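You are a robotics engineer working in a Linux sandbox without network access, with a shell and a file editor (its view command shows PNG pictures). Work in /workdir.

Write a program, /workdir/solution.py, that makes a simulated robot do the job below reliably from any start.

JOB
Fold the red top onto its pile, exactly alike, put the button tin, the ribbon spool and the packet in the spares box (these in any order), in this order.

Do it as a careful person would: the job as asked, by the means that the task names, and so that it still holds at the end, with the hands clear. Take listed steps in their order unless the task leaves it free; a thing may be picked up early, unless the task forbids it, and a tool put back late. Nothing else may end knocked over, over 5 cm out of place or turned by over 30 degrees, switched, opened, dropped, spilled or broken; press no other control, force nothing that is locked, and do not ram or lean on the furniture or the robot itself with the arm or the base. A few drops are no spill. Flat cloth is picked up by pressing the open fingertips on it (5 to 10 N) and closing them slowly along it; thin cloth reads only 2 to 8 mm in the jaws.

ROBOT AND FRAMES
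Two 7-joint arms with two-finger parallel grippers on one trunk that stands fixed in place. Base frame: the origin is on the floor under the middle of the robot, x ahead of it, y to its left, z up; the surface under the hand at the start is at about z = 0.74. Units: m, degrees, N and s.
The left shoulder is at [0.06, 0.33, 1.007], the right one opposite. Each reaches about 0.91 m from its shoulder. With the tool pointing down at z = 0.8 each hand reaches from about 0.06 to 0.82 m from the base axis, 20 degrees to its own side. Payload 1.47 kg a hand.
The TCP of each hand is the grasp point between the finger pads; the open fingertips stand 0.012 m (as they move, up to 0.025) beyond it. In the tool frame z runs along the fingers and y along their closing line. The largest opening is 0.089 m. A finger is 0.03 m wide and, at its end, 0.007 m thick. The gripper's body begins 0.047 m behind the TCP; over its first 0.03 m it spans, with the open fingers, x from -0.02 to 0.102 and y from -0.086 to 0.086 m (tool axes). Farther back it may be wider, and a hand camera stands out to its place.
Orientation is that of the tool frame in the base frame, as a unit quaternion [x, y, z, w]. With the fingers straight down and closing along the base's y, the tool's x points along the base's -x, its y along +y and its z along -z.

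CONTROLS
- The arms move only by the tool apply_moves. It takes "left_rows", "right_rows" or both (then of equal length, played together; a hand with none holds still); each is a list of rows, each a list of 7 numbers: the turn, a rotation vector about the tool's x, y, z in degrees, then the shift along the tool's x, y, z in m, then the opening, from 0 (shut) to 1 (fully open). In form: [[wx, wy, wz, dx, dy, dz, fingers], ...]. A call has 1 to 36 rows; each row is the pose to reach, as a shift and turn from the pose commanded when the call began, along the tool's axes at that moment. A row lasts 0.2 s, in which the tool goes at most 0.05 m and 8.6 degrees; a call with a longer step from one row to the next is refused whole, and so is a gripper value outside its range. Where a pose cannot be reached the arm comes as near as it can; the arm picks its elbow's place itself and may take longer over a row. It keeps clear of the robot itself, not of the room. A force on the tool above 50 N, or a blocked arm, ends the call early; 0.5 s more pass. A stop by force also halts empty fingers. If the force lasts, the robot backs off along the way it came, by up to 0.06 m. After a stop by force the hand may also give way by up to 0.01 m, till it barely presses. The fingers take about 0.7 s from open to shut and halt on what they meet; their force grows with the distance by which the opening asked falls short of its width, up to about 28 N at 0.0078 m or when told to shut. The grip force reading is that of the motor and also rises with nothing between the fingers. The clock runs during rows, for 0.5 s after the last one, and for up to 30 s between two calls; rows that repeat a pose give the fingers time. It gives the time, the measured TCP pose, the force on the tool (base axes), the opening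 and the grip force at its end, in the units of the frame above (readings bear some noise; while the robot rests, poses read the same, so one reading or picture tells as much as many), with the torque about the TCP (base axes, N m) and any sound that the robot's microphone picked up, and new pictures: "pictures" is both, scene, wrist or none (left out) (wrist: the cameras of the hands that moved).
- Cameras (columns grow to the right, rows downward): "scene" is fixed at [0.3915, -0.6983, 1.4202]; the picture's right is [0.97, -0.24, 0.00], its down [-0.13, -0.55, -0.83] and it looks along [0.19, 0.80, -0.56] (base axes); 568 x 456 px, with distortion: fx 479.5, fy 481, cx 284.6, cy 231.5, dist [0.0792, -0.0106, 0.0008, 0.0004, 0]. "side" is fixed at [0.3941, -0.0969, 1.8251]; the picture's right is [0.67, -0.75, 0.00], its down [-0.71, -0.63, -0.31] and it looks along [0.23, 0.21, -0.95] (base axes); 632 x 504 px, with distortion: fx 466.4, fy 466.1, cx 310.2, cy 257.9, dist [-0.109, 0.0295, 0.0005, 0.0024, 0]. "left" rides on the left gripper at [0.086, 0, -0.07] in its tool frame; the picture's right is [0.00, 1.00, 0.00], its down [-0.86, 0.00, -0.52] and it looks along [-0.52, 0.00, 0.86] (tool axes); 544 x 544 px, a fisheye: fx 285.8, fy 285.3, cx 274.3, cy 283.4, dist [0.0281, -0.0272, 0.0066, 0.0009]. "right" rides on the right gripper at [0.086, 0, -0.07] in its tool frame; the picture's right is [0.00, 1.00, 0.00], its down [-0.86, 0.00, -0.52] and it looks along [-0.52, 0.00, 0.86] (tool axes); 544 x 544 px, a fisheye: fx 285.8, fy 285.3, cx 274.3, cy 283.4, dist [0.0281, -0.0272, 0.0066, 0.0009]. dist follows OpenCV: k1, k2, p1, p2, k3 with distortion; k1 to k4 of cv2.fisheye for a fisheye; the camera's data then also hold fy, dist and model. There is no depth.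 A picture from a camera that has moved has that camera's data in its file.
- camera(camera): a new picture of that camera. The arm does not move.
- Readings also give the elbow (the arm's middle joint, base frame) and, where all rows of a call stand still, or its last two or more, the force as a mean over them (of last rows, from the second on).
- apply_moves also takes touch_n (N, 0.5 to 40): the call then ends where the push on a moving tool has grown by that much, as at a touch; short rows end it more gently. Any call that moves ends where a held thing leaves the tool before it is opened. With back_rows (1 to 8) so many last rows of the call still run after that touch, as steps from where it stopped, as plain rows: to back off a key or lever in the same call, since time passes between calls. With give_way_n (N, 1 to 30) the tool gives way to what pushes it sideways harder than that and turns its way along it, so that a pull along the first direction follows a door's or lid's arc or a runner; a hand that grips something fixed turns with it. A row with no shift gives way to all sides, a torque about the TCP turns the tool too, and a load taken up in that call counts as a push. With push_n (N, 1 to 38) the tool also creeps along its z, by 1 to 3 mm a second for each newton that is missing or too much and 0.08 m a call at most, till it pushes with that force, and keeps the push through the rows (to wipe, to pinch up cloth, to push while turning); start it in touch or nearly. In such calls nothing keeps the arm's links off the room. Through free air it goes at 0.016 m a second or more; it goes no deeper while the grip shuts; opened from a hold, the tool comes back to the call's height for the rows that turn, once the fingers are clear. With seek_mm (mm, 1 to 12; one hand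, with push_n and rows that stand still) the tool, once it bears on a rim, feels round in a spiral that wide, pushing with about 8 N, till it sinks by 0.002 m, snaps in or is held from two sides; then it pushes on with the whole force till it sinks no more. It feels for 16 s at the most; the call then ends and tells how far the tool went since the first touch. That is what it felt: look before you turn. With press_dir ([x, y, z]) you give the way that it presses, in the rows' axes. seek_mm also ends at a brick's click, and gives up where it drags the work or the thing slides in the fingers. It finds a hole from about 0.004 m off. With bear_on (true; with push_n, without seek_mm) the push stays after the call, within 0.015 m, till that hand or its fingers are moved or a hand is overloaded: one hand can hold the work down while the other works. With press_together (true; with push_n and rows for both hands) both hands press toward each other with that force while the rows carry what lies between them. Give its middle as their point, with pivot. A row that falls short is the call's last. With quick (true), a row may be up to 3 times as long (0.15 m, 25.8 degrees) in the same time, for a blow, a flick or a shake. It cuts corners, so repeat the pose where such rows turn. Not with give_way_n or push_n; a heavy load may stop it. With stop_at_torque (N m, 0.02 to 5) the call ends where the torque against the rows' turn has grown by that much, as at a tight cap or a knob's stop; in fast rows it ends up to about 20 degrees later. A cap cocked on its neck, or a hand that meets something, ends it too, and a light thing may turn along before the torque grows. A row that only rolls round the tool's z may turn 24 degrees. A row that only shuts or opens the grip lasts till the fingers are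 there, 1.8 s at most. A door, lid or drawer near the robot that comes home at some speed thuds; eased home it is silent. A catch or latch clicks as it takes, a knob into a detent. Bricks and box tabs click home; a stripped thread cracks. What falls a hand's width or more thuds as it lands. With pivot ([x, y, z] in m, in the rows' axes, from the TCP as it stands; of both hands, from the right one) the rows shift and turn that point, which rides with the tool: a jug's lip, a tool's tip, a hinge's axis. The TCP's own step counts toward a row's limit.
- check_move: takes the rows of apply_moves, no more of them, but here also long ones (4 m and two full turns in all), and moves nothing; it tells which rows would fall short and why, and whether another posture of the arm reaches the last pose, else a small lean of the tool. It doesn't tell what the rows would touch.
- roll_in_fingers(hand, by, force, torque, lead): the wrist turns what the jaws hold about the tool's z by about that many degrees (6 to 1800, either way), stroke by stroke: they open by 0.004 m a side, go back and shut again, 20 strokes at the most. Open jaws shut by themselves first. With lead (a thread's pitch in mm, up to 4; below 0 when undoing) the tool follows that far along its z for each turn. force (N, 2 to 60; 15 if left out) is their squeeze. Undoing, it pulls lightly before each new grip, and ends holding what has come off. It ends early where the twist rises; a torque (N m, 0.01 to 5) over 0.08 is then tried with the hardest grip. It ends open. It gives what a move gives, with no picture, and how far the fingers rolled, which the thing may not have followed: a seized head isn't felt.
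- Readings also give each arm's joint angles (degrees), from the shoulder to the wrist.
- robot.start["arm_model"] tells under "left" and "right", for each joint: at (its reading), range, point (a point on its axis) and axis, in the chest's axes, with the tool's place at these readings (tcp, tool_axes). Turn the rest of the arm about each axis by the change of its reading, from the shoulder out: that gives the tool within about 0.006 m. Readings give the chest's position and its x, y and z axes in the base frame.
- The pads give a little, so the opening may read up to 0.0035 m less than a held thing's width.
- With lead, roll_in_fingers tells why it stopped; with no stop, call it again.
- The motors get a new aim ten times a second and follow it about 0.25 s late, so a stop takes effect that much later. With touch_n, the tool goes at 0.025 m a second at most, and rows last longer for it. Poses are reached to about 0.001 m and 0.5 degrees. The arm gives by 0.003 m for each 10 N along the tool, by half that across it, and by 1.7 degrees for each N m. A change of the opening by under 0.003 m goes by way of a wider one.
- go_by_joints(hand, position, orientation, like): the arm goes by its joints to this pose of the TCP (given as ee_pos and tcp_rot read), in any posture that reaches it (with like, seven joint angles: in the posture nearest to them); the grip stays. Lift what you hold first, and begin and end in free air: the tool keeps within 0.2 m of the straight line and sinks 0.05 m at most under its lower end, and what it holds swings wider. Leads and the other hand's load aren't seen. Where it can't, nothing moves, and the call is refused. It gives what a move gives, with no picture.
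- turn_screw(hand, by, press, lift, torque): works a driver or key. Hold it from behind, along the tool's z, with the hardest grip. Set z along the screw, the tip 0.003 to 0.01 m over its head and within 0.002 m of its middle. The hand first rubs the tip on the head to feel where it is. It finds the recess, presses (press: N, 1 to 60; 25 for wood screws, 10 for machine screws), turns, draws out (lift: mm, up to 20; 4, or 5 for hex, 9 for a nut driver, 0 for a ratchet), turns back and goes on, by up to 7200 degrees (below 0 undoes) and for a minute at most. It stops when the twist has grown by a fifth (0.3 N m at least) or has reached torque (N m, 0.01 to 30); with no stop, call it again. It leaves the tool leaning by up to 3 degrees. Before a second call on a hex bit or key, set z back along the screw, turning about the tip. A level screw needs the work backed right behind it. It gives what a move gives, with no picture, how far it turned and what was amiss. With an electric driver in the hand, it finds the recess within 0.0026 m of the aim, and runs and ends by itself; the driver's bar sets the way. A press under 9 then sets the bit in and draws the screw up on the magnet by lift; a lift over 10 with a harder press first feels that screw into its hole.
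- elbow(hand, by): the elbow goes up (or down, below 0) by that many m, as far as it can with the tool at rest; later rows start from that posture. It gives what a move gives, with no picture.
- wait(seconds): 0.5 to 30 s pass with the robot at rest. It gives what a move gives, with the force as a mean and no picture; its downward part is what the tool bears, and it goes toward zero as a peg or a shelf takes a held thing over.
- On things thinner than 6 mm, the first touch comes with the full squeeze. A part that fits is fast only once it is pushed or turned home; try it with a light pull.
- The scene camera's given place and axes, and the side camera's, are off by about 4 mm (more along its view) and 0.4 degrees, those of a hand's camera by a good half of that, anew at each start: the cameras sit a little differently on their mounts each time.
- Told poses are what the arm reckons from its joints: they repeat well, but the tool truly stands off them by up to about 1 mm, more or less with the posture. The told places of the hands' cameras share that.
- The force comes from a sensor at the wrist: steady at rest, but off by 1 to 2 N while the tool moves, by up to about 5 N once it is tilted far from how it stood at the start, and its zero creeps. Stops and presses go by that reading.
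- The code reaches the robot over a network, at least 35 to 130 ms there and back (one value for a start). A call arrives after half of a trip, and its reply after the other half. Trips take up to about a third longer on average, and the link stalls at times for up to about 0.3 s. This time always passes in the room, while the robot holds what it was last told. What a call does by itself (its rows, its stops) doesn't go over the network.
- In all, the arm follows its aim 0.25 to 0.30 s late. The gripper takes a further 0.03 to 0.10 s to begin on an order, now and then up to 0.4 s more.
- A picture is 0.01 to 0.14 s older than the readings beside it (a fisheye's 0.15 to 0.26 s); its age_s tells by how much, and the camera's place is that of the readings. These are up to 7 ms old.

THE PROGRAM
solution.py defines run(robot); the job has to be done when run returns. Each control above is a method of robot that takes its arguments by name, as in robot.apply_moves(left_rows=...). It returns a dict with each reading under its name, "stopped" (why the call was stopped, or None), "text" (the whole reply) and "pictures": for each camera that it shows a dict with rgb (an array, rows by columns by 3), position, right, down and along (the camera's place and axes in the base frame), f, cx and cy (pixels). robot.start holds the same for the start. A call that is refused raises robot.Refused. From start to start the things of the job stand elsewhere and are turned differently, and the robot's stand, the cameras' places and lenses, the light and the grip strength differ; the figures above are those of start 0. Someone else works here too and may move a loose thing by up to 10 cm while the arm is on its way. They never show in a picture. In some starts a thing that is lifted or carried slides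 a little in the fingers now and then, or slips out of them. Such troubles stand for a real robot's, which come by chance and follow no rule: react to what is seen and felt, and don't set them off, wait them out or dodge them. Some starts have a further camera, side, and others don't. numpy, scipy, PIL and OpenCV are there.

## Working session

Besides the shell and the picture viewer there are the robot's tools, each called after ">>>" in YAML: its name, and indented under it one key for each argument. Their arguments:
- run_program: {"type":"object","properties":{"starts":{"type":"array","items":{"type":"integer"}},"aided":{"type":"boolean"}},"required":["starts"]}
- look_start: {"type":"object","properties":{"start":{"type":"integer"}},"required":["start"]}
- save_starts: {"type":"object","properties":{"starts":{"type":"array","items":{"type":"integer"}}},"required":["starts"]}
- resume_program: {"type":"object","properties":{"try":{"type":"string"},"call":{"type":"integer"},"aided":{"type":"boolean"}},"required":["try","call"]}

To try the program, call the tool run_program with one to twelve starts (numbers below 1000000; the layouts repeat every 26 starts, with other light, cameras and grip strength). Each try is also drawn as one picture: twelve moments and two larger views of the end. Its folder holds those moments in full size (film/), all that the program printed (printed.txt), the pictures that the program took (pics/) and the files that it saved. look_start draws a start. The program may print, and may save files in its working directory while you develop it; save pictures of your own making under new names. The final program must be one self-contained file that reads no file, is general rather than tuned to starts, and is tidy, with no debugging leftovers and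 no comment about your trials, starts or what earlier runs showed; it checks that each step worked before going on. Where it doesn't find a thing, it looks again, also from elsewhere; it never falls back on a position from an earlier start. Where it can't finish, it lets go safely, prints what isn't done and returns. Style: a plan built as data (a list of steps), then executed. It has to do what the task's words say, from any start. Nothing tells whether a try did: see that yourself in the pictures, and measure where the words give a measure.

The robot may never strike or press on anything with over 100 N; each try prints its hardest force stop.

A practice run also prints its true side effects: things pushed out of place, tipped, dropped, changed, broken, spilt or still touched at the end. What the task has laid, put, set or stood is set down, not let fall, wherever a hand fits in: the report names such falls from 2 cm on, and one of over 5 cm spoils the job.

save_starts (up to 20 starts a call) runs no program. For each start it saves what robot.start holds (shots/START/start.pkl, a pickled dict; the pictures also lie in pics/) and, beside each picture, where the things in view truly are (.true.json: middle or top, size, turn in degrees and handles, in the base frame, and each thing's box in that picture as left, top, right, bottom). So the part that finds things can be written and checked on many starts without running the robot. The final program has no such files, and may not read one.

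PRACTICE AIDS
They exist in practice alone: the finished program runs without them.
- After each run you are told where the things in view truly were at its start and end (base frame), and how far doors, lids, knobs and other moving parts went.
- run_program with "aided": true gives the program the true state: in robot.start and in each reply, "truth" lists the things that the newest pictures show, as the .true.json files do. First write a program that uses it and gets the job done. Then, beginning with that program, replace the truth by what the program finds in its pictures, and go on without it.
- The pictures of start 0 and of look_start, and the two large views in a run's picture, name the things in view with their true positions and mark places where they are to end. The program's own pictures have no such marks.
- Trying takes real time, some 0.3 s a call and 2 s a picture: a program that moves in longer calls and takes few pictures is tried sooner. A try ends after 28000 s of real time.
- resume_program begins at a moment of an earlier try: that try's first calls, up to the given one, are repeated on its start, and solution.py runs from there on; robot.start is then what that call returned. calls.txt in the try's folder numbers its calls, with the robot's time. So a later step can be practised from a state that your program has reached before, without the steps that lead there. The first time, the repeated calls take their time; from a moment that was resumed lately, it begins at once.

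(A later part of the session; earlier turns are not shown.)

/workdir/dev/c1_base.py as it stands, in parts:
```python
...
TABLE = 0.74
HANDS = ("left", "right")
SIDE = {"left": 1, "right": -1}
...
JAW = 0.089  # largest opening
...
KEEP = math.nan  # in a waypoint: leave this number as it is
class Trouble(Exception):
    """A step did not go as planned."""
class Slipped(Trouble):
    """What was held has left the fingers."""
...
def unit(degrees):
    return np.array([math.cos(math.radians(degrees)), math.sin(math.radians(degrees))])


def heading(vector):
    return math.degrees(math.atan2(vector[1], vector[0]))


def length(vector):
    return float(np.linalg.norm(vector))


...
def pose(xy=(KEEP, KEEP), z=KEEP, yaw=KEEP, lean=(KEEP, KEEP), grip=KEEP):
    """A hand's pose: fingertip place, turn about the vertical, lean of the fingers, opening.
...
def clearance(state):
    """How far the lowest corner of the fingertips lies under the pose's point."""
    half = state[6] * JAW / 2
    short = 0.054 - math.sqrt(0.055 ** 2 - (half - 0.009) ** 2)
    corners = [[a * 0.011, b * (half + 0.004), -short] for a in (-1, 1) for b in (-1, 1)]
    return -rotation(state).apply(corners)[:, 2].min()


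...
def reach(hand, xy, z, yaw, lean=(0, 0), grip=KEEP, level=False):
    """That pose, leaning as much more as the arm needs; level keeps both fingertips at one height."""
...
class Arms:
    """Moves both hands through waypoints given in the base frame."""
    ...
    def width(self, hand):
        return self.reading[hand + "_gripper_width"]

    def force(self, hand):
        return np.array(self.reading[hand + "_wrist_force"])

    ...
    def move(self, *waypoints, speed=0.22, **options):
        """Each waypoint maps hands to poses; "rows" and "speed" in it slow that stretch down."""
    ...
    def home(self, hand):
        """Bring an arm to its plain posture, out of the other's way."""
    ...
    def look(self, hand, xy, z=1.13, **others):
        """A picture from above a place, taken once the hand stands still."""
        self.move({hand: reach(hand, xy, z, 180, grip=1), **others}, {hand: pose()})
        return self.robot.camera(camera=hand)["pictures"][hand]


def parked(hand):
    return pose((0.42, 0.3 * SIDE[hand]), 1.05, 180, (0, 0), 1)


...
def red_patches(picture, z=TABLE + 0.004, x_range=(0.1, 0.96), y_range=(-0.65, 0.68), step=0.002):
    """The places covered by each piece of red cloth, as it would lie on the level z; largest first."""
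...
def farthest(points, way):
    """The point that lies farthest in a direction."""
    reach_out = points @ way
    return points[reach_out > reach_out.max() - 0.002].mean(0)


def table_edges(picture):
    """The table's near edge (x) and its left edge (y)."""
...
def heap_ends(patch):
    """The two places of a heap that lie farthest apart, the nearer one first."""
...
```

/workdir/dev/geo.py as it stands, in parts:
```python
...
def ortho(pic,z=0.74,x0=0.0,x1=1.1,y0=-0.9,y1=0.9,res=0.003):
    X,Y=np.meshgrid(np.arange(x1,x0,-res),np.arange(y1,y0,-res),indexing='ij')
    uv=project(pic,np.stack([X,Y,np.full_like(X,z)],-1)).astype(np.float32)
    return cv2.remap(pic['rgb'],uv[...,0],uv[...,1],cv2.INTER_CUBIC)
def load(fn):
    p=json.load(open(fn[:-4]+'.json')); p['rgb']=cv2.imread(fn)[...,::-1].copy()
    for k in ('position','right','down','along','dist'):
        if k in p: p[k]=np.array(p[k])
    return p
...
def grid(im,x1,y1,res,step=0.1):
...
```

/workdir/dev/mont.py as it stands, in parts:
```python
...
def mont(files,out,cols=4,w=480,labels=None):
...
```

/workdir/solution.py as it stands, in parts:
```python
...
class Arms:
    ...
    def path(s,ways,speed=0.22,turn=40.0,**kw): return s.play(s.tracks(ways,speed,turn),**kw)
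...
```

```bash
cd /workdir/dev; cat > c2_cloth.py <<'E'
V = dict(L=(270, -24, 20), R=(98, 180, 20), hem="side", order="sleeve")


class Flat:
    """A top that lies flat: u runs from its neck to its hem, v to the left of its middle line."""

    def __init__(self, patch):
        far = np.percentile(patch[:, 0], 97)
        cuts = np.arange(far - 0.16, far - 0.05, 0.01)
        sides = np.array([np.percentile(patch[abs(patch[:, 0] - x) < 0.002, 1], [0, 100]) for x in cuts])
        slope, middle = np.polyfit(cuts, sides.mean(1), 1)
        self.angle = math.degrees(math.atan(slope))
        self.u, self.v = unit(self.angle), unit(self.angle + 90)
        self.origin = np.array([0, middle])
        u, v = self.own(patch).T
        neck = u[abs(v) < 0.08].min()
        self.origin = self.at(neck, 0)
        self.length = u[abs(v) < 0.08].max() - neck
        self.half = float(np.median(sides[:, 1] - sides[:, 0])) / 2

    def at(self, u, v):
        return self.origin + u * self.u + v * self.v

    def own(self, points):
        return (points - self.origin) @ np.array([self.u, self.v]).T


class Job:
    def __init__(self, robot):
        self.arms = Arms(robot)

    def note(self, *a):
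        pass

    def cloth(self, x):
        picture = self.arms.look("left", (x, self.middle), right=parked("right"))
        patches = [patch for patch in red_patches(picture) if length(patch.mean(0) - self.pile) > 0.2]
        self.note("look")
        if not patches:
            raise Trouble("the red top isn't in view")
        return patches[0]

    def nip(self, grips, opening=0.5, height=0.004):
        """Pinch cloth. For each hand: where the inner finger stays, the way to the outer one, yaw and lean."""
        def over(rise):
            poses = {}
            for hand, (anchor, outward, yaw, lean) in grips.items():
                state = reach(hand, anchor + outward * opening * JAW / 2, TABLE + rise, yaw, lean, opening, True)
                state[2] += clearance(state)
                poses[hand] = state
            return poses

        self.arms.move(over(0.14), over(height + 0.016), {**over(height), "rows": 2})
        self.note("near")
        self.arms.move({"rows": 3, **{hand: pose() for hand in grips}},
                       {"rows": 5, **{hand: pose(grip[0], grip=0) for hand, grip in grips.items()}}, push_n=6)
        self.note("shut")
        if min(map(self.arms.width, grips)) < 0.0008:
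            raise Slipped("the fingers closed on nothing")

    def release(self, ways, opening=0.35, sweep=0.025):
        """Open with the inner finger still, stroke the pinched edge out flat, and rise."""
        start = {hand: self.arms.state[hand] for hand in ways}

        def away(distance, rise):
            return {hand: reach(hand, start[hand][:2] + way * distance, start[hand][2] + rise, start[hand][3],
                                start[hand][4:6], opening) for hand, way in ways.items()}

        gap = opening * JAW / 2
        self.arms.move({**away(0, 0), "rows": 1}, {**away(gap + sweep, 0.004), "rows": 3}, away(gap + sweep, 0.1))
        self.note("open")

    def spread(self):
        arms = self.arms
        picture = arms.look("left", self.heap - (0.06, 0), right=parked("right"))
        near, far = heap_ends(min(red_patches(picture), key=lambda patch: length(patch.mean(0) - self.heap)))
        line = heading(far - near)
        along, across = unit(line), unit(line + 90)
        grips = {}
        for hand, anchor, out, (yaw, extra, lean) in (("left", near + 0.028 * along + 0.003 * across, -along, V["L"]),
                                                      ("right", far - 0.03 * along + 0.008 * across, along, V["R"])):
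            yaw += line
            way = unit(yaw + 90) * np.sign(unit(yaw + 90) @ out)
            if way @ out < 0.5:
                way = unit(yaw + 90) * np.sign(unit(yaw + 90) @ -across)
                anchor = far - 0.016 * along + 0.028 * across
            tilt = unit(yaw) * np.sign(unit(yaw) @ (-SIDE[hand] * across - 0.5 * out))
            grips[hand] = (anchor, way, yaw, lean * tilt)
        arms.move({hand: reach(hand, grip[0] + 0.03 * grip[1] + (0, 0.1 * SIDE[hand]), 0.95, grip[2], grip[3], 0.5)
                   for hand, grip in grips.items()})
        self.nip(grips)

        def both(centre, z, half, share=1.0):
            turn = -(90 + line) * share
            return {hand: reach(hand, centre + SIDE[hand] * half * unit(line + 180 + turn), z,
                                grips[hand][2] + turn + share * V[hand[0].upper()][1], (1 - share) * grips[hand][3])
                    for hand in HANDS}

        centre = (near + far) / 2
        hang = np.array([self.near + 0.08, self.middle])
        arms.move(both(centre, 0.86, 0.11, 0.05), both(centre, 1.0, 0.15, 0.3), both((centre + hang) / 2, 1.1, 0.19, 0.7),
                  both(hang, 1.1, 0.22))
        for half in (0.232, 0.24, 0.248, 0.256, 0.264):
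            arms.move(both(hang, 1.1, half))
            if (arms.force("right") - arms.force("left"))[1] > 2.5:
                break
        self.note("taut", half, "scene")
        arms.move(*[both(np.array([self.near + x, self.middle]), TABLE + z, half - 0.004) for x, z in (
            (0.0, 0.34), (0.005, 0.30), (0.065, 0.265), (0.135, 0.135), (0.2, 0.1), (0.285, 0.025), (0.29, 0.008))], speed=0.18)
        self.note("laid")
        self.release({"left": unit(90), "right": unit(-90)}, sweep=0.005)

    def turn_over(self):
        patch = self.cloth(self.near + 0.22)
        middle = np.median(patch[patch[:, 0] < np.percentile(patch[:, 0], 40), 1])
        cuts = middle + np.arange(-0.12, 0.121, 0.02)
        slope, ridge = np.polyfit(cuts - middle, [patch[abs(patch[:, 1] - y) < 0.002, 0].max() for y in cuts], 1)
        angle = -math.degrees(math.atan(slope))
        u, v = unit(angle), unit(angle + 90)
        grips = {}
        for hand, side in SIDE.items():
            corner = farthest(patch, unit(angle + 180 - 40 * side))
            if V["hem"] == "side":
                grips[hand] = (corner + 0.02 * u - 0.03 * side * v, side * v, 180 + angle, -10 * u)
            else:
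                grips[hand] = (corner + 0.026 * u - 0.026 * side * v, unit(angle + 135 * side), 180 + angle + 45 * side, -10 * unit(angle + 45 * side))
        radius = {hand: ((ridge, middle) - grip[0]) @ u for hand, grip in grips.items()}
        self.note("hem", ridge, angle, radius)
        self.nip(grips)

        def turned(degrees):
            cos, sin = unit(degrees)
            return {hand: reach(hand, anchor + u * radius[hand] * (1 - cos), TABLE + 0.012 + 0.8 * radius[hand] * sin,
                                yaw + (360 + 2 * angle - 2 * yaw) * degrees / 180, lean * max(0, cos)) for hand, (anchor, _, yaw, lean) in grips.items()}

        self.arms.move(*map(turned, range(20, 181, 20)), speed=0.2)
        self.note("turned")
        self.release({hand: unit(angle + 30 * side) for hand, side in SIDE.items()}, sweep=0.01)

    def fold_in(self, side, anchor, target):
        top = self.top
        outward, yaw = side * top.v, 180 + top.angle
        self.nip({"left": (anchor, outward, yaw, np.zeros(2))})
        radius = length(target - anchor) / 2

        def swung(degrees):
            cos, sin = unit(degrees)
            return {"left": reach("left", anchor + (target - anchor) * (1 - cos) / 2,
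                                  TABLE + 0.008 + 0.006 * degrees / 180 + 0.8 * radius * sin, yaw, outward * degrees / 6)}

        self.arms.move(*map(swung, range(30, 181, 30)))
        self.note("folded")
        self.release({"left": -outward})

    def fold_sides(self):
        patch = self.cloth(self.near + 0.42)
        top = self.top = Flat(patch)
        self.note("flat", top.origin, top.angle, top.length, top.half)
        if top.length < 0.35:
            raise Trouble("not flat")
        edge = 0.093
        for part in ("sleeve", "hem") if V["order"] == "sleeve" else ("hem", "sleeve"):
            own = top.own(patch)
            for side in (-1, 1):
                points = own * (1, side)
                if part == "sleeve":
                    points = points[points[:, 0] < 0.26]
                    u, v = points[abs(points[:, 1] - points[:, 1].max() + 0.033) < 0.003].mean(0)
                    target = (min(u, 0.13), 2 * edge - v)
                else:
                    corner = farthest(points[points[:, 0] > 0.28], unit(60))
                    inward = points[np.linalg.norm(points - corner, axis=1) < 0.04].mean(0) - corner
                    u, v = corner + 0.036 * inward / length(inward)
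                    target = (top.length - 0.025, 2 * edge - top.half + 0.025)
                self.fold_in(side, top.at(u, side * v), top.at(target[0], side * target[1]))
            patch = self.cloth(self.near + 0.42)

    def stack(self):
        arms, top = self.arms, self.top
        grips = {hand: (top.at(0.045, 0.075 * side), -top.u, 180 + 90 * side + top.angle, -12 * side * top.v)
                 for hand, side in SIDE.items()}
        arms.move({hand: reach(hand, grip[0] + 0.06 * SIDE[hand] * top.v, 0.95, grip[2], grip[3], 0.55)
                   for hand, grip in grips.items()})
        self.nip(grips, 0.55, 0.007)

        def both(centre, z, angle, pitch=0, grip=KEEP):
            return {hand: reach(hand, centre + 0.075 * side * unit(angle + 90), z, 180 + 90 * side + angle,
                                -12 * side * unit(angle + 90) - pitch * unit(angle), grip) for hand, side in SIDE.items()}

        arms.move(*[both(top.at(u, 0), z, top.angle) for u, z in ((0.06, 0.85), (0.12, 1.0), (0.16, 1.12), (0.12, 1.22))])
        self.note("hang", "scene")
        angle, level = self.pile_angle, 0.811
        way = unit(angle)
        fold = self.pile - 0.1145 * way
        hang, upper = top.length - 0.04, 0.229 - 0.04
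        lower = hang - upper - 0.015
        arms.move(both(fold + lower * way, level + hang + 0.03, angle), speed=0.18)
        self.note("over", "scene")
        arms.move(both(fold + lower * way, level + hang + 0.005, angle), both(fold + (lower - 0.05) * way, level + hang - 0.025, angle),
                  both(fold, level + upper + 0.015, angle), speed=0.12)
        self.note("knee", "scene")
        arms.move(*[both(fold + upper * unit(t)[1] * way, level + 0.028 + (upper - 0.025) * unit(t)[0], angle, t / 4)
                    for t in (22, 45, 68, 90)], speed=0.12)
        self.note("down", "scene")
        self.release({hand: way for hand in HANDS})
        arms.move({"left": pose((0.45, 0.1), 1.02, 220, (0, 0))})
        arms.look("right", self.pile, 1.05, left=parked("left"))
        self.note("end", "scene")


E
python - <<'E'
import geo
K={}
for s in range(26):
    d=geo.start(s); K[s]=tuple(round(v,3) for v in d['left_ee_pos'])
open('keys.py','w').write('KEYS=%r\n'%K)
E
cat > hook.py <<'E'
import time, traceback
def log(*a):
    with open('log.txt','a') as f: print(*[np.round(v,3).tolist() if isinstance(v,(float,np.ndarray)) else v for v in a],file=f)
class Spy:
    def __init__(s,robot): s.r=robot; s.truth=robot.start.get('truth'); s.start=robot.start; s.Refused=robot.Refused; s.fresh=False; s.t0=time.time(); s.text=''
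    def __getattr__(s,name):
        def call(**k):
            r=getattr(s.r,name)(**k)
            if r.get('truth'): s.truth=r['truth']; s.fresh=True
            if name=='apply_moves':
                t=[l for l in r['text'].split('\n') if l.strip() and not l.startswith(('left_','right_','chest','time'))]
                t=' '.join(t)
                if 'reach' in t or 'short' in t or r['stopped']: log('   TEXT',t[:260],r['left_joint angles'],r['right_joint angles'])
            return r
        return call
def note(self,tag,*a):
    A=self.arms; S=A.robot; r=A.reading
    for cam in ('scene','side'):
        if any(isinstance(x,str) and x==cam for x in a): S.camera(camera=cam)
    log(f"[{tag}] {r['time']:.0f}/{time.time()-S.t0:.0f}",*[f"{h[0]}:{np.round(A.state[h][:3],3).tolist()} y{A.state[h][3]:.0f} l{np.round(A.state[h][4:6]).astype(int).tolist()} Fz{A.force(h)[2]:.0f} w{A.width(h)*1000:.1f}".replace(', ',',') for h in HANDS if A.width(h)<0.08],*a)
    if S.fresh:
        S.fresh=False
        for t in S.truth:
            if t['name']=='red top': log('   top',str(t['own_corners']).replace(' ',''),'neck',t['neck'],'open',t['lies_open'],'z',t['top_z'])
Job.note=note
def which(robot): return min(KEYS,key=lambda k:np.linalg.norm(np.array(KEYS[k])-robot.start['left_ee_pos']))
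def run(robot):
    try: main(Spy(robot))
    except Exception: log(traceback.format_exc()[-400:]); print('failed')
E
cat > e7.py <<'E'
PILES={0:(0.36,-0.321,-90),1:(0.348,-0.272,-91),2:(0.353,-0.352,-92),3:(0.368,-0.356,-90),4:(0.365,-0.411,-88),5:(0.351,-0.345,-91),6:(0.356,-0.426,-89),7:(0.356,-0.349,-95),10:(0.357,-0.333,-95),12:(0.354,-0.428,-91),14:(0.36,-0.397,-85),17:(0.356,-0.35,-96),19:(0.366,-0.332,-87),13:(0.349,-0.29,-87),16:(0.357,-0.248,-94)}
Lr,Lo,Lz=(270,-24,20),(135,30,20),(135,0,20)
Ra,Rb,Rc,Rd=(98,180,20),(278,0,20),(188,180,0),(278,-105,20)
VAR={1:(Lr,Ra,'side','sleeve'),3:(Lr,Ra,'diag','hem'),5:(Lo,Rc,'side','hem'),6:(Lz,Ra,'diag','sleeve'),10:(Lr,Rd,'side','sleeve'),14:(Lz,Rb,'diag','sleeve'),17:(Lr,Rc,'side','hem'),19:(Lo,Rd,'diag','hem')}
def main(robot):
    s=which(robot); V.update(zip(('L','R','hem','order'),VAR[s])); log(s,V)
    J=Job(robot); A=J.arms
    J.pile=np.array(PILES[s][:2]); J.pile_angle=PILES[s][2]+90
    A.home('right'); A.home('left')
    pic=A.look('left',(0.45,0.25),right=reach('right',(0.5,-0.28),1.13,180)); robot.camera(camera='right')
    J.near,left=table_edges(pic); J.middle=min(left-0.29,0.225); log(J.near,left)
    J.heap=max((p.mean(0) for p in red_patches(pic)),key=lambda c:c[1])
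    J.spread(); J.turn_over(); J.fold_sides(); J.stack()
E
cat c1_base.py c2_cloth.py keys.py hook.py e7.py > ../solution.py
cat > fake.py <<'E'
"""dry run: kinematics-free fake robot replaying stored pictures, to catch python errors"""
import sys,numpy as np,geo,copy,os
from scipy.spatial.transform import Rotation as R
class Fake:
    class Refused(Exception): pass
    def __init__(s,st,pics):
        s.start=geo.start(st); s.r={k:v for k,v in s.start.items() if k not in('pictures','truth')}; s.r.update(stopped=None,text=''); s.pics=pics; s.yaw={}
    def fix(s,h):
        sg=1 if h=='left' else -1; p=np.array(s.r[h+'_ee_pos']); x=R.from_quat(s.r[h+'_tcp_rot']).apply([1,0,0])
        j=sg*((np.degrees(np.arctan2(x[1],x[0])-np.arctan2(p[1]-0.33*sg,p[0]-0.06))+180)%360-180)
        if abs(j)>165: print('wrist limit',h,round(j),s.r['time'])
        s.r[h+'_joint angles']=[0]*6+[j]
    def go_by_joints(s,hand,position,orientation,like=None):
        s.r[hand+'_ee_pos']=position; s.r[hand+'_tcp_rot']=orientation; s.fix(hand); s.r['time']+=3; return dict(s.r)
    def apply_moves(s,left_rows=None,right_rows=None,**k):
        for h,rows in(('left',left_rows),('right',right_rows)):
            if not rows: continue
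            a=np.vstack([np.zeros(7),rows]); assert not np.isnan(a).any()
            assert np.linalg.norm(np.diff(a[:,3:6],axis=0),axis=1).max()<=0.05
            Q=R.from_rotvec(a[:,:3],degrees=True); assert np.degrees((Q[:-1].inv()*Q[1:]).magnitude()).max()<=8.6
            r=R.from_quat(s.r[h+'_tcp_rot']); s.r[h+'_ee_pos']=(s.r[h+'_ee_pos']+r.apply(a[-1,3:6])).tolist(); s.r[h+'_tcp_rot']=(r*Q[-1]).as_quat().tolist()
            s.r[h+'_gripper_width']=max(0.003,a[-1,6]*0.089); s.fix(h); n=len(rows)
        s.r['time']+=0.2*n+0.6; return dict(s.r)
    def camera(s,camera):
        f=s.pics.pop(0) if camera=='left' and len(s.pics)>1 else s.pics[0]
        return {'pictures':{camera:geo.load(f)}}
if __name__=='__main__':
    G={}; exec(open('../solution.py').read(),G)
    if os.path.exists('log.txt'): os.remove('log.txt')
    G['run'](Fake(int(sys.argv[1]),sys.argv[2:])); print(open('log.txt').read())
E
python fake.py 5 ../runs/007_start5/pics/015_left.png ../shots/5/pics/000_left.png ../runs/007_start5/pics/015_left.png ../runs/006_start7/pics/032_left.png | cut -c1-170
```

```text
5 {'L': (135, 30, 20), 'R': (188, 180, 0), 'hem': 'side', 'order': 'hem'}
0.19 0.525
[near] 13/0 l:[0.327,-0.005,0.747] y170 l[20,-3] Fz0 w44.5 r:[0.496,0.135,0.743] y223 l[0,0] Fz0 w44.5
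[shut] 16/0 l:[0.331,0.017,0.747] y170 l[20,-3] Fz0 w3.0 r:[0.481,0.152,0.743] y223 l[0,0] Fz0 w3.0
[taut] 24/0 l:[0.27,0.489,1.1] y75 l[0,0] Fz0 w3.0 r:[0.27,-0.039,1.1] y278 l[0,0] Fz0 w3.0 0.264 scene
[laid] 28/0 l:[0.48,0.485,0.748] y75 l[0,0] Fz0 w3.0 r:[0.48,-0.035,0.748] y278 l[0,0] Fz0 w3.0
[open] 30/0 l:[0.48,0.506,0.848] y75 l[0,0] Fz0 w31.1 r:[0.48,-0.056,0.848] y278 l[0,0] Fz0 w31.1
[look] 34/0
[hem] 34/0 0.617 2.423 {'left': np.float64(0.2700082595359587), 'right': np.float64(0.2561544988524638)}
[near] 38/0 l:[0.342,0.35,0.745] y182 l[-10,0] Fz0 w44.5 r:[0.367,0.078,0.745] y182 l[-10,0] Fz0 w44.5
[shut] 40/0 l:[0.343,0.327,0.745] y182 l[-10,0] Fz0 w3.0 r:[0.366,0.1,0.745] y182 l[-10,0] Fz0 w3.0
[turned] 46/0 l:[0.882,0.35,0.752] y182 l[30,1] Fz0 w3.0 r:[0.802,0.08,0.752] y182 l[35,19] Fz0 w3.0
[open] 48/0 l:[0.904,0.364,0.852] y182 l[36,1] Fz0 w31.1 r:[0.825,0.068,0.852] y182 l[37,20] Fz0 w31.1
[look] 51/0
[flat] 51/0 [0.324, 0.237] 0.417 0.419 0.158
[near] 54/0 l:[0.711,0.089,0.743] y180 l[0,0] Fz0 w44.5
[shut] 56/0 l:[0.711,0.111,0.743] y180 l[0,0] Fz0 w3.0
[folded] 58/0 l:[0.718,0.187,0.754] y180 l[0,-30] Fz0 w3.0
[open] 60/0 l:[0.718,0.228,0.854] y180 l[0,-30] Fz0 w31.1
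[near] 63/0 l:[0.712,0.377,0.743] y180 l[0,0] Fz0 w44.5
[shut] 65/0 l:[0.712,0.355,0.743] y180 l[0,0] Fz0 w3.0
[folded] 67/0 l:[0.717,0.293,0.754] y180 l[0,30] Fz0 w3.0
[open] 69/0 l:[0.717,0.253,0.854] y180 l[0,30] Fz0 w31.1
[look] 71/0
[near] 74/0 l:[0.437,0.047,0.743] y180 l[0,0] Fz0 w44.5
[shut] 77/0 l:[0.437,0.069,0.743] y180 l[0,0] Fz0 w3.0
[folded] 78/0 l:[0.436,0.221,0.754] y180 l[0,-30] Fz0 w3.0
[open] 80/0 l:[0.436,0.262,0.854] y180 l[0,-30] Fz0 w31.1
[near] 83/0 l:[0.474,0.415,0.743] y180 l[0,0] Fz0 w44.5
[shut] 85/0 l:[0.475,0.393,0.743] y180 l[0,0] Fz0 w3.0
[folded] 87/0 l:[0.453,0.27,0.754] y180 l[0,30] Fz0 w3.0
[open] 89/0 l:[0.454,0.229,0.854] y180 l[0,30] Fz0 w31.1
[look] 91/0
[near] 97/0 l:[0.344,0.312,0.748] y270 l[0,-12] Fz0 w49.0 r:[0.345,0.162,0.748] y90 l[0,12] Fz0 w49.0
[shut] 99/0 l:[0.368,0.313,0.748] y270 l[0,-12] Fz0 w3.0 r:[0.369,0.163,0.748] y90 l[0,12] Fz0 w3.0
[hang] 102/0 l:[0.443,0.313,1.22] y270 l[0,-12] Fz0 w3.0 r:[0.444,0.163,1.22] y90 l[9,23] Fz0 w3.0 scene
[over] 106/0 l:[0.413,-0.271,1.22] y269 l[12,-33] Fz0 w3.0 r:[0.41,-0.421,1.22] y89 l[0,12] Fz0 w3.0 scene
[knee] 109/0 l:[0.238,-0.268,1.015] y269 l[0,-12] Fz0 w3.0 r:[0.235,-0.418,1.015] y89 l[0,12] Fz0 w3.0 scene
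[down] 113/0 l:[0.427,-0.271,0.839] y269 l[-20,-17] Fz0 w3.0 r:[0.424,-0.421,0.839] y89 l[-22,12] Fz0 w3.0 scene
[open] 115/0 l:[0.467,-0.272,0.939] y269 l[-14,-25] Fz0 w31.1 r:[0.465,-0.422,0.939] y89 l[-22,12] Fz0 w31.1
[end] 121/0 scene
```

>>> run_program:
  starts: [1,3,5,6,10,14,17,19]
  aided: true

```text
start 1: the program ran to its end; ended at 61 s after 26 calls; force stops 0; side effects: red top is still touched; picture: runs/009_start1/film.png
truly, at the start (base frame, m): red top middle [0.404, 0.18, 0.772], its own corners (two of the hem, then the upper outer ends) [[0.387, 0.103, 0.741], [0.398, 0.175, 0.741], [0.512, 0.201, 0.741], [0.315, 0.148, 0.741]], the middle of its top edge [0.448, 0.255, 0.745], 21% lying open; button tin middle [0.625, -0.229, 0.759], turned -22.0 degrees; spares box top [0.612, -0.341, 0.753], turned -89.0 degrees; ribbon spool middle [0.624, -0.037, 0.752], turned 122.0 degrees; packet middle [0.543, -0.081, 0.755], turned 97.0 degrees; folded red top middle [0.348, -0.272, 0.801], turned -91.0 degrees; folded red top middle [0.355, -0.267, 0.78], turned -90.0 degrees; folded red top middle [0.348, -0.275, 0.759], turned -92.0 degrees; order board middle [0.348, -0.271, 0.744], turned -91.0 degrees; spares board middle [0.611, -0.261, 0.744], turned -89.0 degrees; spares box middle [0.612, -0.341, 0.766], turned -89.0 degrees
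truly, at the end (base frame, m): red top middle [0.653, 0.22, 0.746], its own corners (two of the hem, then the upper outer ends) [[0.779, 0.385, 0.76], [0.79, 0.096, 0.746], [0.573, -0.011, 0.741], [0.532, 0.437, 0.748]], the middle of its top edge [0.47, 0.209, 0.742], 82% lying open; button tin middle [0.625, -0.229, 0.759], turned -22.0 degrees; spares box top [0.612, -0.341, 0.753], turned -89.0 degrees; ribbon spool middle [0.627, -0.033, 0.752], turned 122.0 degrees; packet middle [0.543, -0.081, 0.755], turned 97.0 degrees; spares board middle [0.611, -0.261, 0.744], turned -89.0 degrees; folded red top middle [0.348, -0.272, 0.801], turned -91.0 degrees; folded red top middle [0.355, -0.267, 0.78], turned -90.0 degrees; folded red top middle [0.348, -0.275, 0.759], turned -92.0 degrees; order board middle [0.348, -0.271, 0.744], turned -91.0 degrees; spares box middle [0.612, -0.341, 0.766], turned -89.0 degrees
failed

start 3: the program ran to its end; ended at 111 s after 47 calls; force stops 0; side effects: red top is still touched; picture: runs/009_start3/film.png
truly, at the start (base frame, m): red top middle [0.403, 0.052, 0.772], its own corners (two of the hem, then the upper outer ends) [[0.409, -0.027, 0.741], [0.399, 0.045, 0.741], [0.5, 0.103, 0.741], [0.327, -0.005, 0.741]], the middle of its top edge [0.423, 0.136, 0.745], 21% lying open; button tin middle [0.667, -0.219, 0.759], turned -37.0 degrees; spares box top [0.61, -0.34, 0.753], turned -90.0 degrees; ribbon spool middle [0.515, -0.117, 0.758], turned 86.0 degrees; packet middle [0.58, -0.212, 0.759], turned -164.0 degrees; folded red top middle [0.368, -0.356, 0.801], turned -90.0 degrees; folded red top middle [0.375, -0.351, 0.78], turned -89.0 degrees; folded red top middle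 [0.368, -0.359, 0.759], turned -92.0 degrees; order board middle [0.368, -0.356, 0.744], turned -90.0 degrees; spares box middle [0.61, -0.34, 0.766], turned -90.0 degrees
truly, at the end (base frame, m): red top middle [0.643, 0.196, 0.75], its own corners (two of the hem, then the upper outer ends) [[0.785, 0.321, 0.76], [0.79, 0.183, 0.764], [0.564, 0.185, 0.747], [0.585, 0.131, 0.762]], the middle of its top edge [0.462, 0.19, 0.747], 44% lying open; button tin middle [0.667, -0.219, 0.759], turned -37.0 degrees; spares box top [0.61, -0.34, 0.753], turned -90.0 degrees; ribbon spool middle [0.515, -0.117, 0.758], turned 86.0 degrees; packet middle [0.58, -0.212, 0.759], turned -164.0 degrees; spares board middle [0.61, -0.26, 0.744], turned -90.0 degrees
failed

start 5: the program ran to its end; ended at 57 s after 24 calls; force stops 0; side effects: none; picture: runs/009_start5/film.png
truly, at the start (base frame, m): red top middle [0.401, 0.075, 0.772], its own corners (two of the hem, then the upper outer ends) [[0.414, -0.003, 0.741], [0.398, 0.068, 0.741], [0.495, 0.134, 0.741], [0.33, 0.013, 0.741]], the middle of its top edge [0.416, 0.161, 0.745], 21% lying open; button tin middle [0.549, -0.124, 0.758], turned -154.0 degrees; spares box top [0.628, -0.364, 0.753], turned -84.0 degrees; ribbon spool middle [0.599, -0.239, 0.761], turned -65.0 degrees; packet middle [0.743, -0.17, 0.75], turned 86.0 degrees; folded red top middle [0.351, -0.345, 0.801], turned -91.0 degrees; folded red top middle [0.357, -0.34, 0.78], turned -90.0 degrees; folded red top middle [0.351, -0.348, 0.759], turned -93.0 degrees; order board middle [0.351, -0.344, 0.744], turned -91.0 degrees; spares board middle [0.621, -0.285, 0.744], turned -84.0 degrees; spares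 box middle [0.628, -0.364, 0.766], turned -84.0 degrees
truly, at the end (base frame, m): red top middle [0.687, 0.211, 0.746], its own corners (two of the hem, then the upper outer ends) [[0.744, 0.38, 0.753], [0.799, 0.091, 0.749], [0.65, -0.031, 0.748], [0.553, 0.417, 0.762]], the middle of its top edge [0.514, 0.169, 0.742], 77% lying open; button tin middle [0.549, -0.124, 0.758], turned -154.0 degrees; spares box top [0.628, -0.364, 0.753], turned -84.0 degrees; ribbon spool middle [0.599, -0.239, 0.761], turned -65.0 degrees; packet middle [0.743, -0.17, 0.75], turned 86.0 degrees; folded red top middle [0.351, -0.345, 0.801], turned -91.0 degrees; folded red top middle [0.357, -0.34, 0.78], turned -90.0 degrees; folded red top middle [0.351, -0.348, 0.759], turned -93.0 degrees; order board middle [0.351, -0.344, 0.744], turned -91.0 degrees; spares box middle [0.628, -0.364, 0.766], turned -84.0 degrees; spares board middle [0.621, -0.285, 0.744], turned -84.0 degrees
failed

start 6: the program ran to its end; ended at 59 s after 25 calls; force stops 0; side effects: none; picture: runs/009_start6/film.png
truly, at the start (base frame, m): red top middle [0.425, 0.044, 0.772], its own corners (two of the hem, then the upper outer ends) [[0.419, -0.035, 0.741], [0.421, 0.038, 0.741], [0.529, 0.08, 0.741], [0.342, 0.0, 0.741]], the middle of its top edge [0.458, 0.124, 0.745], 21% lying open; button tin middle [0.618, -0.281, 0.759], turned 31.0 degrees; spares box top [0.661, -0.4, 0.753], turned 88.0 degrees; ribbon spool middle [0.723, -0.142, 0.752], turned 128.0 degrees; packet middle [0.76, -0.267, 0.75], turned 53.0 degrees; spares board middle [0.61, -0.36, 0.744], turned -90.0 degrees; spares box middle [0.661, -0.4, 0.766], turned 88.0 degrees; folded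 red top middle [0.356, -0.426, 0.801], turned -89.0 degrees; folded red top middle [0.364, -0.419, 0.78], turned -88.0 degrees; folded red top middle [0.356, -0.428, 0.759], turned -90.0 degrees; order board middle [0.356, -0.425, 0.744], turned -89.0 degrees
truly, at the end (base frame, m): red top middle [0.608, 0.13, 0.745], its own corners (two of the hem, then the upper outer ends) [[0.778, 0.252, 0.754], [0.781, -0.018, 0.752], [0.518, -0.086, 0.743], [0.524, 0.363, 0.756]], the middle of its top edge [0.419, 0.14, 0.742], 82% lying open; button tin middle [0.618, -0.281, 0.759], turned 31.0 degrees; spares box top [0.661, -0.4, 0.753], turned 88.0 degrees; ribbon spool middle [0.723, -0.142, 0.752], turned 128.0 degrees; packet middle [0.76, -0.267, 0.75], turned 53.0 degrees; folded red top middle [0.356, -0.426, 0.801], turned -89.0 degrees; folded red top middle [0.364, -0.419, 0.78], turned -88.0 degrees; spares board middle [0.61, -0.36, 0.744], turned -90.0 degrees; folded red top middle [0.356, -0.428, 0.759], turned -90.0 degrees; order board middle [0.356, -0.425, 0.744], turned -89.0 degrees; spares box middle [0.661, -0.4, 0.766], turned 88.0 degrees
failed

start 10: the program ran to its end; ended at 120 s after 50 calls; force stops 0; side effects: red top is still touched; picture: runs/009_start10/film.png
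truly, at the start (base frame, m): red top middle [0.393, 0.055, 0.772], its own corners (two of the hem, then the upper outer ends) [[0.41, -0.023, 0.741], [0.391, 0.047, 0.741], [0.483, 0.119, 0.741], [0.326, -0.012, 0.741]], the middle of its top edge [0.402, 0.141, 0.745], 21% lying open; button tin middle [0.756, -0.261, 0.75], turned 8.0 degrees; spares box top [0.604, -0.26, 0.753], turned 179.0 degrees; ribbon spool middle [0.753, -0.165, 0.752], turned -160.0 degrees; packet middle [0.58, -0.105, 0.759], turned -120.0 degrees; folded red top middle [0.357, -0.333, 0.801], turned -95.0 degrees; folded red top middle [0.363, -0.331, 0.78], turned -94.0 degrees; folded red top middle [0.356, -0.339, 0.759], turned -97.0 degrees; order board middle [0.357, -0.332, 0.744], turned -95.0 degrees
truly, at the end (base frame, m): red top middle [0.401, -0.299, 0.936], its own corners (two of the hem, then the upper outer ends) [[0.47, -0.175, 0.757], [0.49, -0.279, 0.771], [0.347, -0.302, 1.03], [0.37, -0.395, 0.842]], the middle of its top edge [0.372, -0.365, 1.099], 15% lying open; button tin middle [0.756, -0.261, 0.75], turned 8.0 degrees; spares box top [0.604, -0.26, 0.753], turned 179.0 degrees; ribbon spool middle [0.753, -0.165, 0.752], turned -160.0 degrees; packet middle [0.58, -0.105, 0.759], turned -120.0 degrees; folded red top middle [0.357, -0.333, 0.801], turned -95.0 degrees; folded red top middle [0.363, -0.331, 0.78], turned -94.0 degrees; folded red top middle [0.356, -0.339, 0.759], turned -97.0 degrees; order board middle [0.357, -0.332, 0.744], turned -95.0 degrees
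failed

start 14: the program ran to its end; ended at 111 s after 47 calls; force stops 0; side effects: red top is still touched; picture: runs/009_start14/film.png
truly, at the start (base frame, m): red top middle [0.418, 0.098, 0.772], its own corners (two of the hem, then the upper outer ends) [[0.413, 0.019, 0.741], [0.414, 0.092, 0.741], [0.522, 0.135, 0.741], [0.335, 0.053, 0.741]], the middle of its top edge [0.45, 0.179, 0.745], 21% lying open; button tin middle [0.569, -0.209, 0.759], turned 163.0 degrees; spares box top [0.631, -0.403, 0.753], turned -89.0 degrees; ribbon spool middle [0.597, -0.077, 0.752], turned 104.0 degrees; packet middle [0.759, -0.215, 0.75], turned 28.0 degrees; folded red top middle [0.36, -0.397, 0.801], turned -85.0 degrees; folded red top middle [0.367, -0.387, 0.78], turned -84.0 degrees; folded red top middle [0.362, -0.395, 0.759], turned -86.0 degrees; order board middle [0.36, -0.396, 0.744], turned -85.0 degrees
truly, at the end (base frame, m): red top middle [0.607, 0.17, 0.751], its own corners (two of the hem, then the upper outer ends) [[0.731, 0.252, 0.769], [0.767, 0.093, 0.765], [0.535, 0.213, 0.761], [0.528, 0.126, 0.772]], the middle of its top edge [0.444, 0.149, 0.743], 39% lying open; button tin middle [0.569, -0.209, 0.759], turned 163.0 degrees; spares box top [0.631, -0.403, 0.753], turned -89.0 degrees; ribbon spool middle [0.597, -0.077, 0.752], turned 104.0 degrees; packet middle [0.759, -0.215, 0.75], turned 28.0 degrees
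failed

start 17: the program ran to its end; ended at 59 s after 23 calls; force stops 0; side effects: none; picture: runs/009_start17/film.png
truly, at the start (base frame, m): red top middle [0.414, -0.004, 0.772], its own corners (two of the hem, then the upper outer ends) [[0.426, -0.082, 0.741], [0.411, -0.011, 0.741], [0.508, 0.054, 0.741], [0.343, -0.065, 0.741]], the middle of its top edge [0.43, 0.081, 0.745], 21% lying open; button tin middle [0.739, -0.281, 0.75], turned -126.0 degrees; spares box top [0.61, -0.39, 0.753], turned -90.0 degrees; ribbon spool middle [0.691, -0.072, 0.752], turned 60.0 degrees; packet middle [0.663, -0.268, 0.759], turned 173.0 degrees; folded red top middle [0.356, -0.35, 0.801], turned -96.0 degrees; folded red top middle [0.362, -0.349, 0.78], turned -95.0 degrees; folded red top middle [0.355, -0.357, 0.759], turned -98.0 degrees; order board middle [0.356, -0.349, 0.744], turned -97.0 degrees; spares board middle [0.61, -0.31, 0.744], turned -90.0 degrees; spares box middle [0.61, -0.39, 0.766], turned -90.0 degrees
truly, at the end (base frame, m): red top middle [0.778, 0.153, 0.746], its own corners (two of the hem, then the upper outer ends) [[0.895, 0.299, 0.746], [0.843, 0.003, 0.754], [0.68, -0.04, 0.75], [0.679, 0.385, 0.756]], the middle of its top edge [0.601, 0.144, 0.742], 74% lying open; button tin middle [0.739, -0.281, 0.75], turned -126.0 degrees; spares box top [0.61, -0.39, 0.753], turned -90.0 degrees; ribbon spool middle [0.691, -0.072, 0.752], turned 60.0 degrees; packet middle [0.663, -0.268, 0.759], turned 173.0 degrees; folded red top middle [0.356, -0.35, 0.801], turned -96.0 degrees; folded red top middle [0.362, -0.349, 0.78], turned -95.0 degrees; folded red top middle [0.355, -0.357, 0.759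], turned -98.0 degrees; order board middle [0.356, -0.349, 0.744], turned -97.0 degrees; spares box middle [0.61, -0.39, 0.766], turned -90.0 degrees; spares board middle [0.61, -0.31, 0.744], turned -90.0 degrees
failed

start 19: the program ran to its end; ended at 109 s after 46 calls; force stops 0; side effects: red top is still touched; picture: runs/009_start19/film.png
truly, at the start (base frame, m): red top middle [0.398, 0.151, 0.772], its own corners (two of the hem, then the upper outer ends) [[0.375, 0.075, 0.741], [0.392, 0.146, 0.741], [0.508, 0.163, 0.741], [0.307, 0.126, 0.741]], the middle of its top edge [0.448, 0.222, 0.745], 20% lying open; button tin middle [0.665, -0.097, 0.759], turned -19.0 degrees; spares box top [0.612, -0.332, 0.753], turned -91.0 degrees; ribbon spool middle [0.763, -0.2, 0.752], turned -177.0 degrees; packet middle [0.648, -0.212, 0.759], turned -152.0 degrees; folded red top middle [0.366, -0.332, 0.801], turned -87.0 degrees; folded red top middle [0.373, -0.324, 0.78], turned -86.0 degrees; folded red top middle [0.368, -0.333, 0.759], turned -89.0 degrees
truly, at the end (base frame, m): red top middle [0.591, 0.179, 0.75], its own corners (two of the hem, then the upper outer ends) [[0.754, 0.268, 0.749], [0.76, 0.11, 0.753], [0.524, 0.202, 0.749], [0.535, 0.153, 0.758]], the middle of its top edge [0.417, 0.206, 0.749], 46% lying open; button tin middle [0.665, -0.097, 0.759], turned -19.0 degrees; spares box top [0.612, -0.332, 0.753], turned -91.0 degrees; ribbon spool middle [0.763, -0.2, 0.752], turned -177.0 degrees; packet middle [0.648, -0.212, 0.759], turned -152.0 degrees; spares board middle [0.613, -0.252, 0.744], turned -91.0 degrees
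failed
```

```bash
cd /workdir/dev; for s in 1 3 5 6 10 14 17 19; do echo == $s; grep -E 'TEXT|^[A-Za-z_.]*(Error|Trouble|Slipped|Refused)|\[hem|\[flat|\[taut' ../runs/009_start$s/log.txt | cut -c1-330 | sed 's/np.float64//g; s/\(0\.[0-9][0-9][0-9]\)[0-9]*/\1/g'; done
cat > ov.py <<'E'
import sys
from geo import *; from mont import mont
cols=int(sys.argv[1]); w=int(sys.argv[2]); x0,x1,y0,y1=map(float,sys.argv[3].split(',')); res=(y1-y0)/w
def br(im): return (255*np.clip(im/np.percentile(im,90)*0.85,0,1)**0.8).astype(np.uint8)
mont([grid(br(ortho(load(f),z=0.745,x0=x0,x1=x1,y0=y0,y1=y1,res=res)[...,::-1]),x1,y1,res) for f in sys.argv[4:]],'/workdir/dev/a.png',cols,w,[f.split('/')[-3][4:]+' '+f.split('/')[-1][:3] for f in sys.argv[4:]])
E
nth(){ for s in $3; do ls ../runs/$1_start$s/pics/*_left.png | sed -n "$2p"; done; }
S="1 3 5 6 10 14 17 19"; python ov.py 4 400 0.15,0.7,-0.1,0.52 $(nth 009 4 "$S"); mv a.png b.png;  python ov.py 4 400 0.35,0.9,-0.1,0.52 $(nth 009 5 "$S")
```

```text
== 1
[taut] 26/138 l:[0.27,0.465,1.1] y156 l[0,0] Fz-0 w2.5 r:[0.27,-0.015,1.1] y188 l[0,0] Fz0 w2.7 0.24 scene
[hem] 36/218 0.493 3.145 {'left': (0.281), 'right': (0.300)}
[flat] 54/366 [0.455, 0.204] 4.263 0.376 0.155
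== 3
[taut] 28/162 l:[0.27,0.465,1.1] y156 l[0,0] Fz-1 w2.8 r:[0.27,-0.015,1.1] y188 l[0,0] Fz-0 w2.8 0.24 scene
[hem] 38/249 0.495 3.114 {'left': (0.275), 'right': (0.296)}
[flat] 56/399 [0.45, 0.171] 13.496 0.371 0.151
== 5
[taut] 24/150 l:[0.27,0.457,1.1] y75 l[0,0] Fz-0 w2.8 r:[0.27,-0.007,1.1] y278 l[0,0] Fz-0 w4.4 0.232 scene
[hem] 36/283 0.518 5.773 {'left': (0.259), 'right': (0.330)}
[flat] 55/415 [0.543, 0.101] 30.231 0.365 0.163
   TEXT left hand out of reach, approached as far as the arm can: row 9 (row 9: joint 1 at its end (1 is at the shoulder); short by 0.03 m and 4.0 degrees) left joints allow a turn about the tool's z of: [250.0, -100.0] [175.3, -80.0, -88.2, 54.5, -118.8, 90.3, 75.9] [-39.2, -28.3, 33.8, 121.2, 15.5, 83.6, -10.3]
== 6
[taut] 25/132 l:[0.267,0.379,1.1] y45 l[0,0] Fz-0 w2.9 r:[0.267,-0.101,1.1] y188 l[0,0] Fz-0 w2.9 0.24 scene
[hem] 36/215 0.486 -0.85 {'left': (0.279), 'right': (0.282)}
[flat] 56/385 [0.407, 0.138] -1.926 0.383 0.15
   TEXT left hand out of reach, approached as far as the arm can: row 8 (row 8: joint 1 at its end (1 is at the shoulder); short by 0.022 m and 0.0 degrees) left joints allow a turn about the tool's z of: [240.0, -100.0] [175.3, -68.4, -91.1, 76.9, -68.8, 93.4, 70.8] [-43.1, -29.6, 36.5, 121.3, 17.4, 83.8, -12.6]
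== 10
[taut] 30/164 l:[0.267,0.465,1.1] y156 l[0,0] Fz-0 w2.8 r:[0.267,-0.015,1.1] y83 l[0,0] Fz-0 w2.4 0.24 scene
[hem] 41/275 0.496 0.944 {'left': (0.267), 'right': (0.258)}
[flat] 60/409 [0.452, 0.208] -2.447 0.359 0.155
   TEXT left hand out of reach, approached as far as the arm can: row 15 (row 15: joint 1 at its end (1 is at the shoulder); short by 0.028 m and 0.0 degrees) left joints allow a turn about the tool's z of: [340.0, -20.0] right joints allow a turn about the tool's z o [175.5, -34.8, -90.3, 72.2, -35.1, 82.6, 160.4] [10.5, -29.2,
== 14
[taut] 27/125 l:[0.267,0.427,1.1] y45 l[0,0] Fz-0 w2.9 r:[0.267,-0.053,1.1] y188 l[0,0] Fz-0 w2.3 0.24 scene
[hem] 38/205 0.492 1.699 {'left': (0.275), 'right': (0.266)}
[flat] 57/353 [0.416, 0.195] -1.666 0.371 0.146
== 17
[taut] 27/145 l:[0.267,0.419,1.1] y156 l[0,0] Fz-0 w2.6 r:[0.267,-0.045,1.1] y278 l[0,0] Fz-0 w4.8 0.232 scene
[hem] 38/266 0.562 2.485 {'left': (0.329), 'right': (0.361)}
[flat] 58/408 [0.591, 0.133] 3.589 0.346 0.16
== 19
[taut] 26/153 l:[0.264,0.457,1.1] y75 l[0,0] Fz-1 w2.9 r:[0.264,-0.007,1.1] y83 l[0,0] Fz-0 w2.9 0.232 scene
[hem] 38/269 0.492 -0.944 {'left': (0.259), 'right': (0.247)}
[flat] 56/416 [0.396, 0.208] -2.499 0.375 0.147
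```

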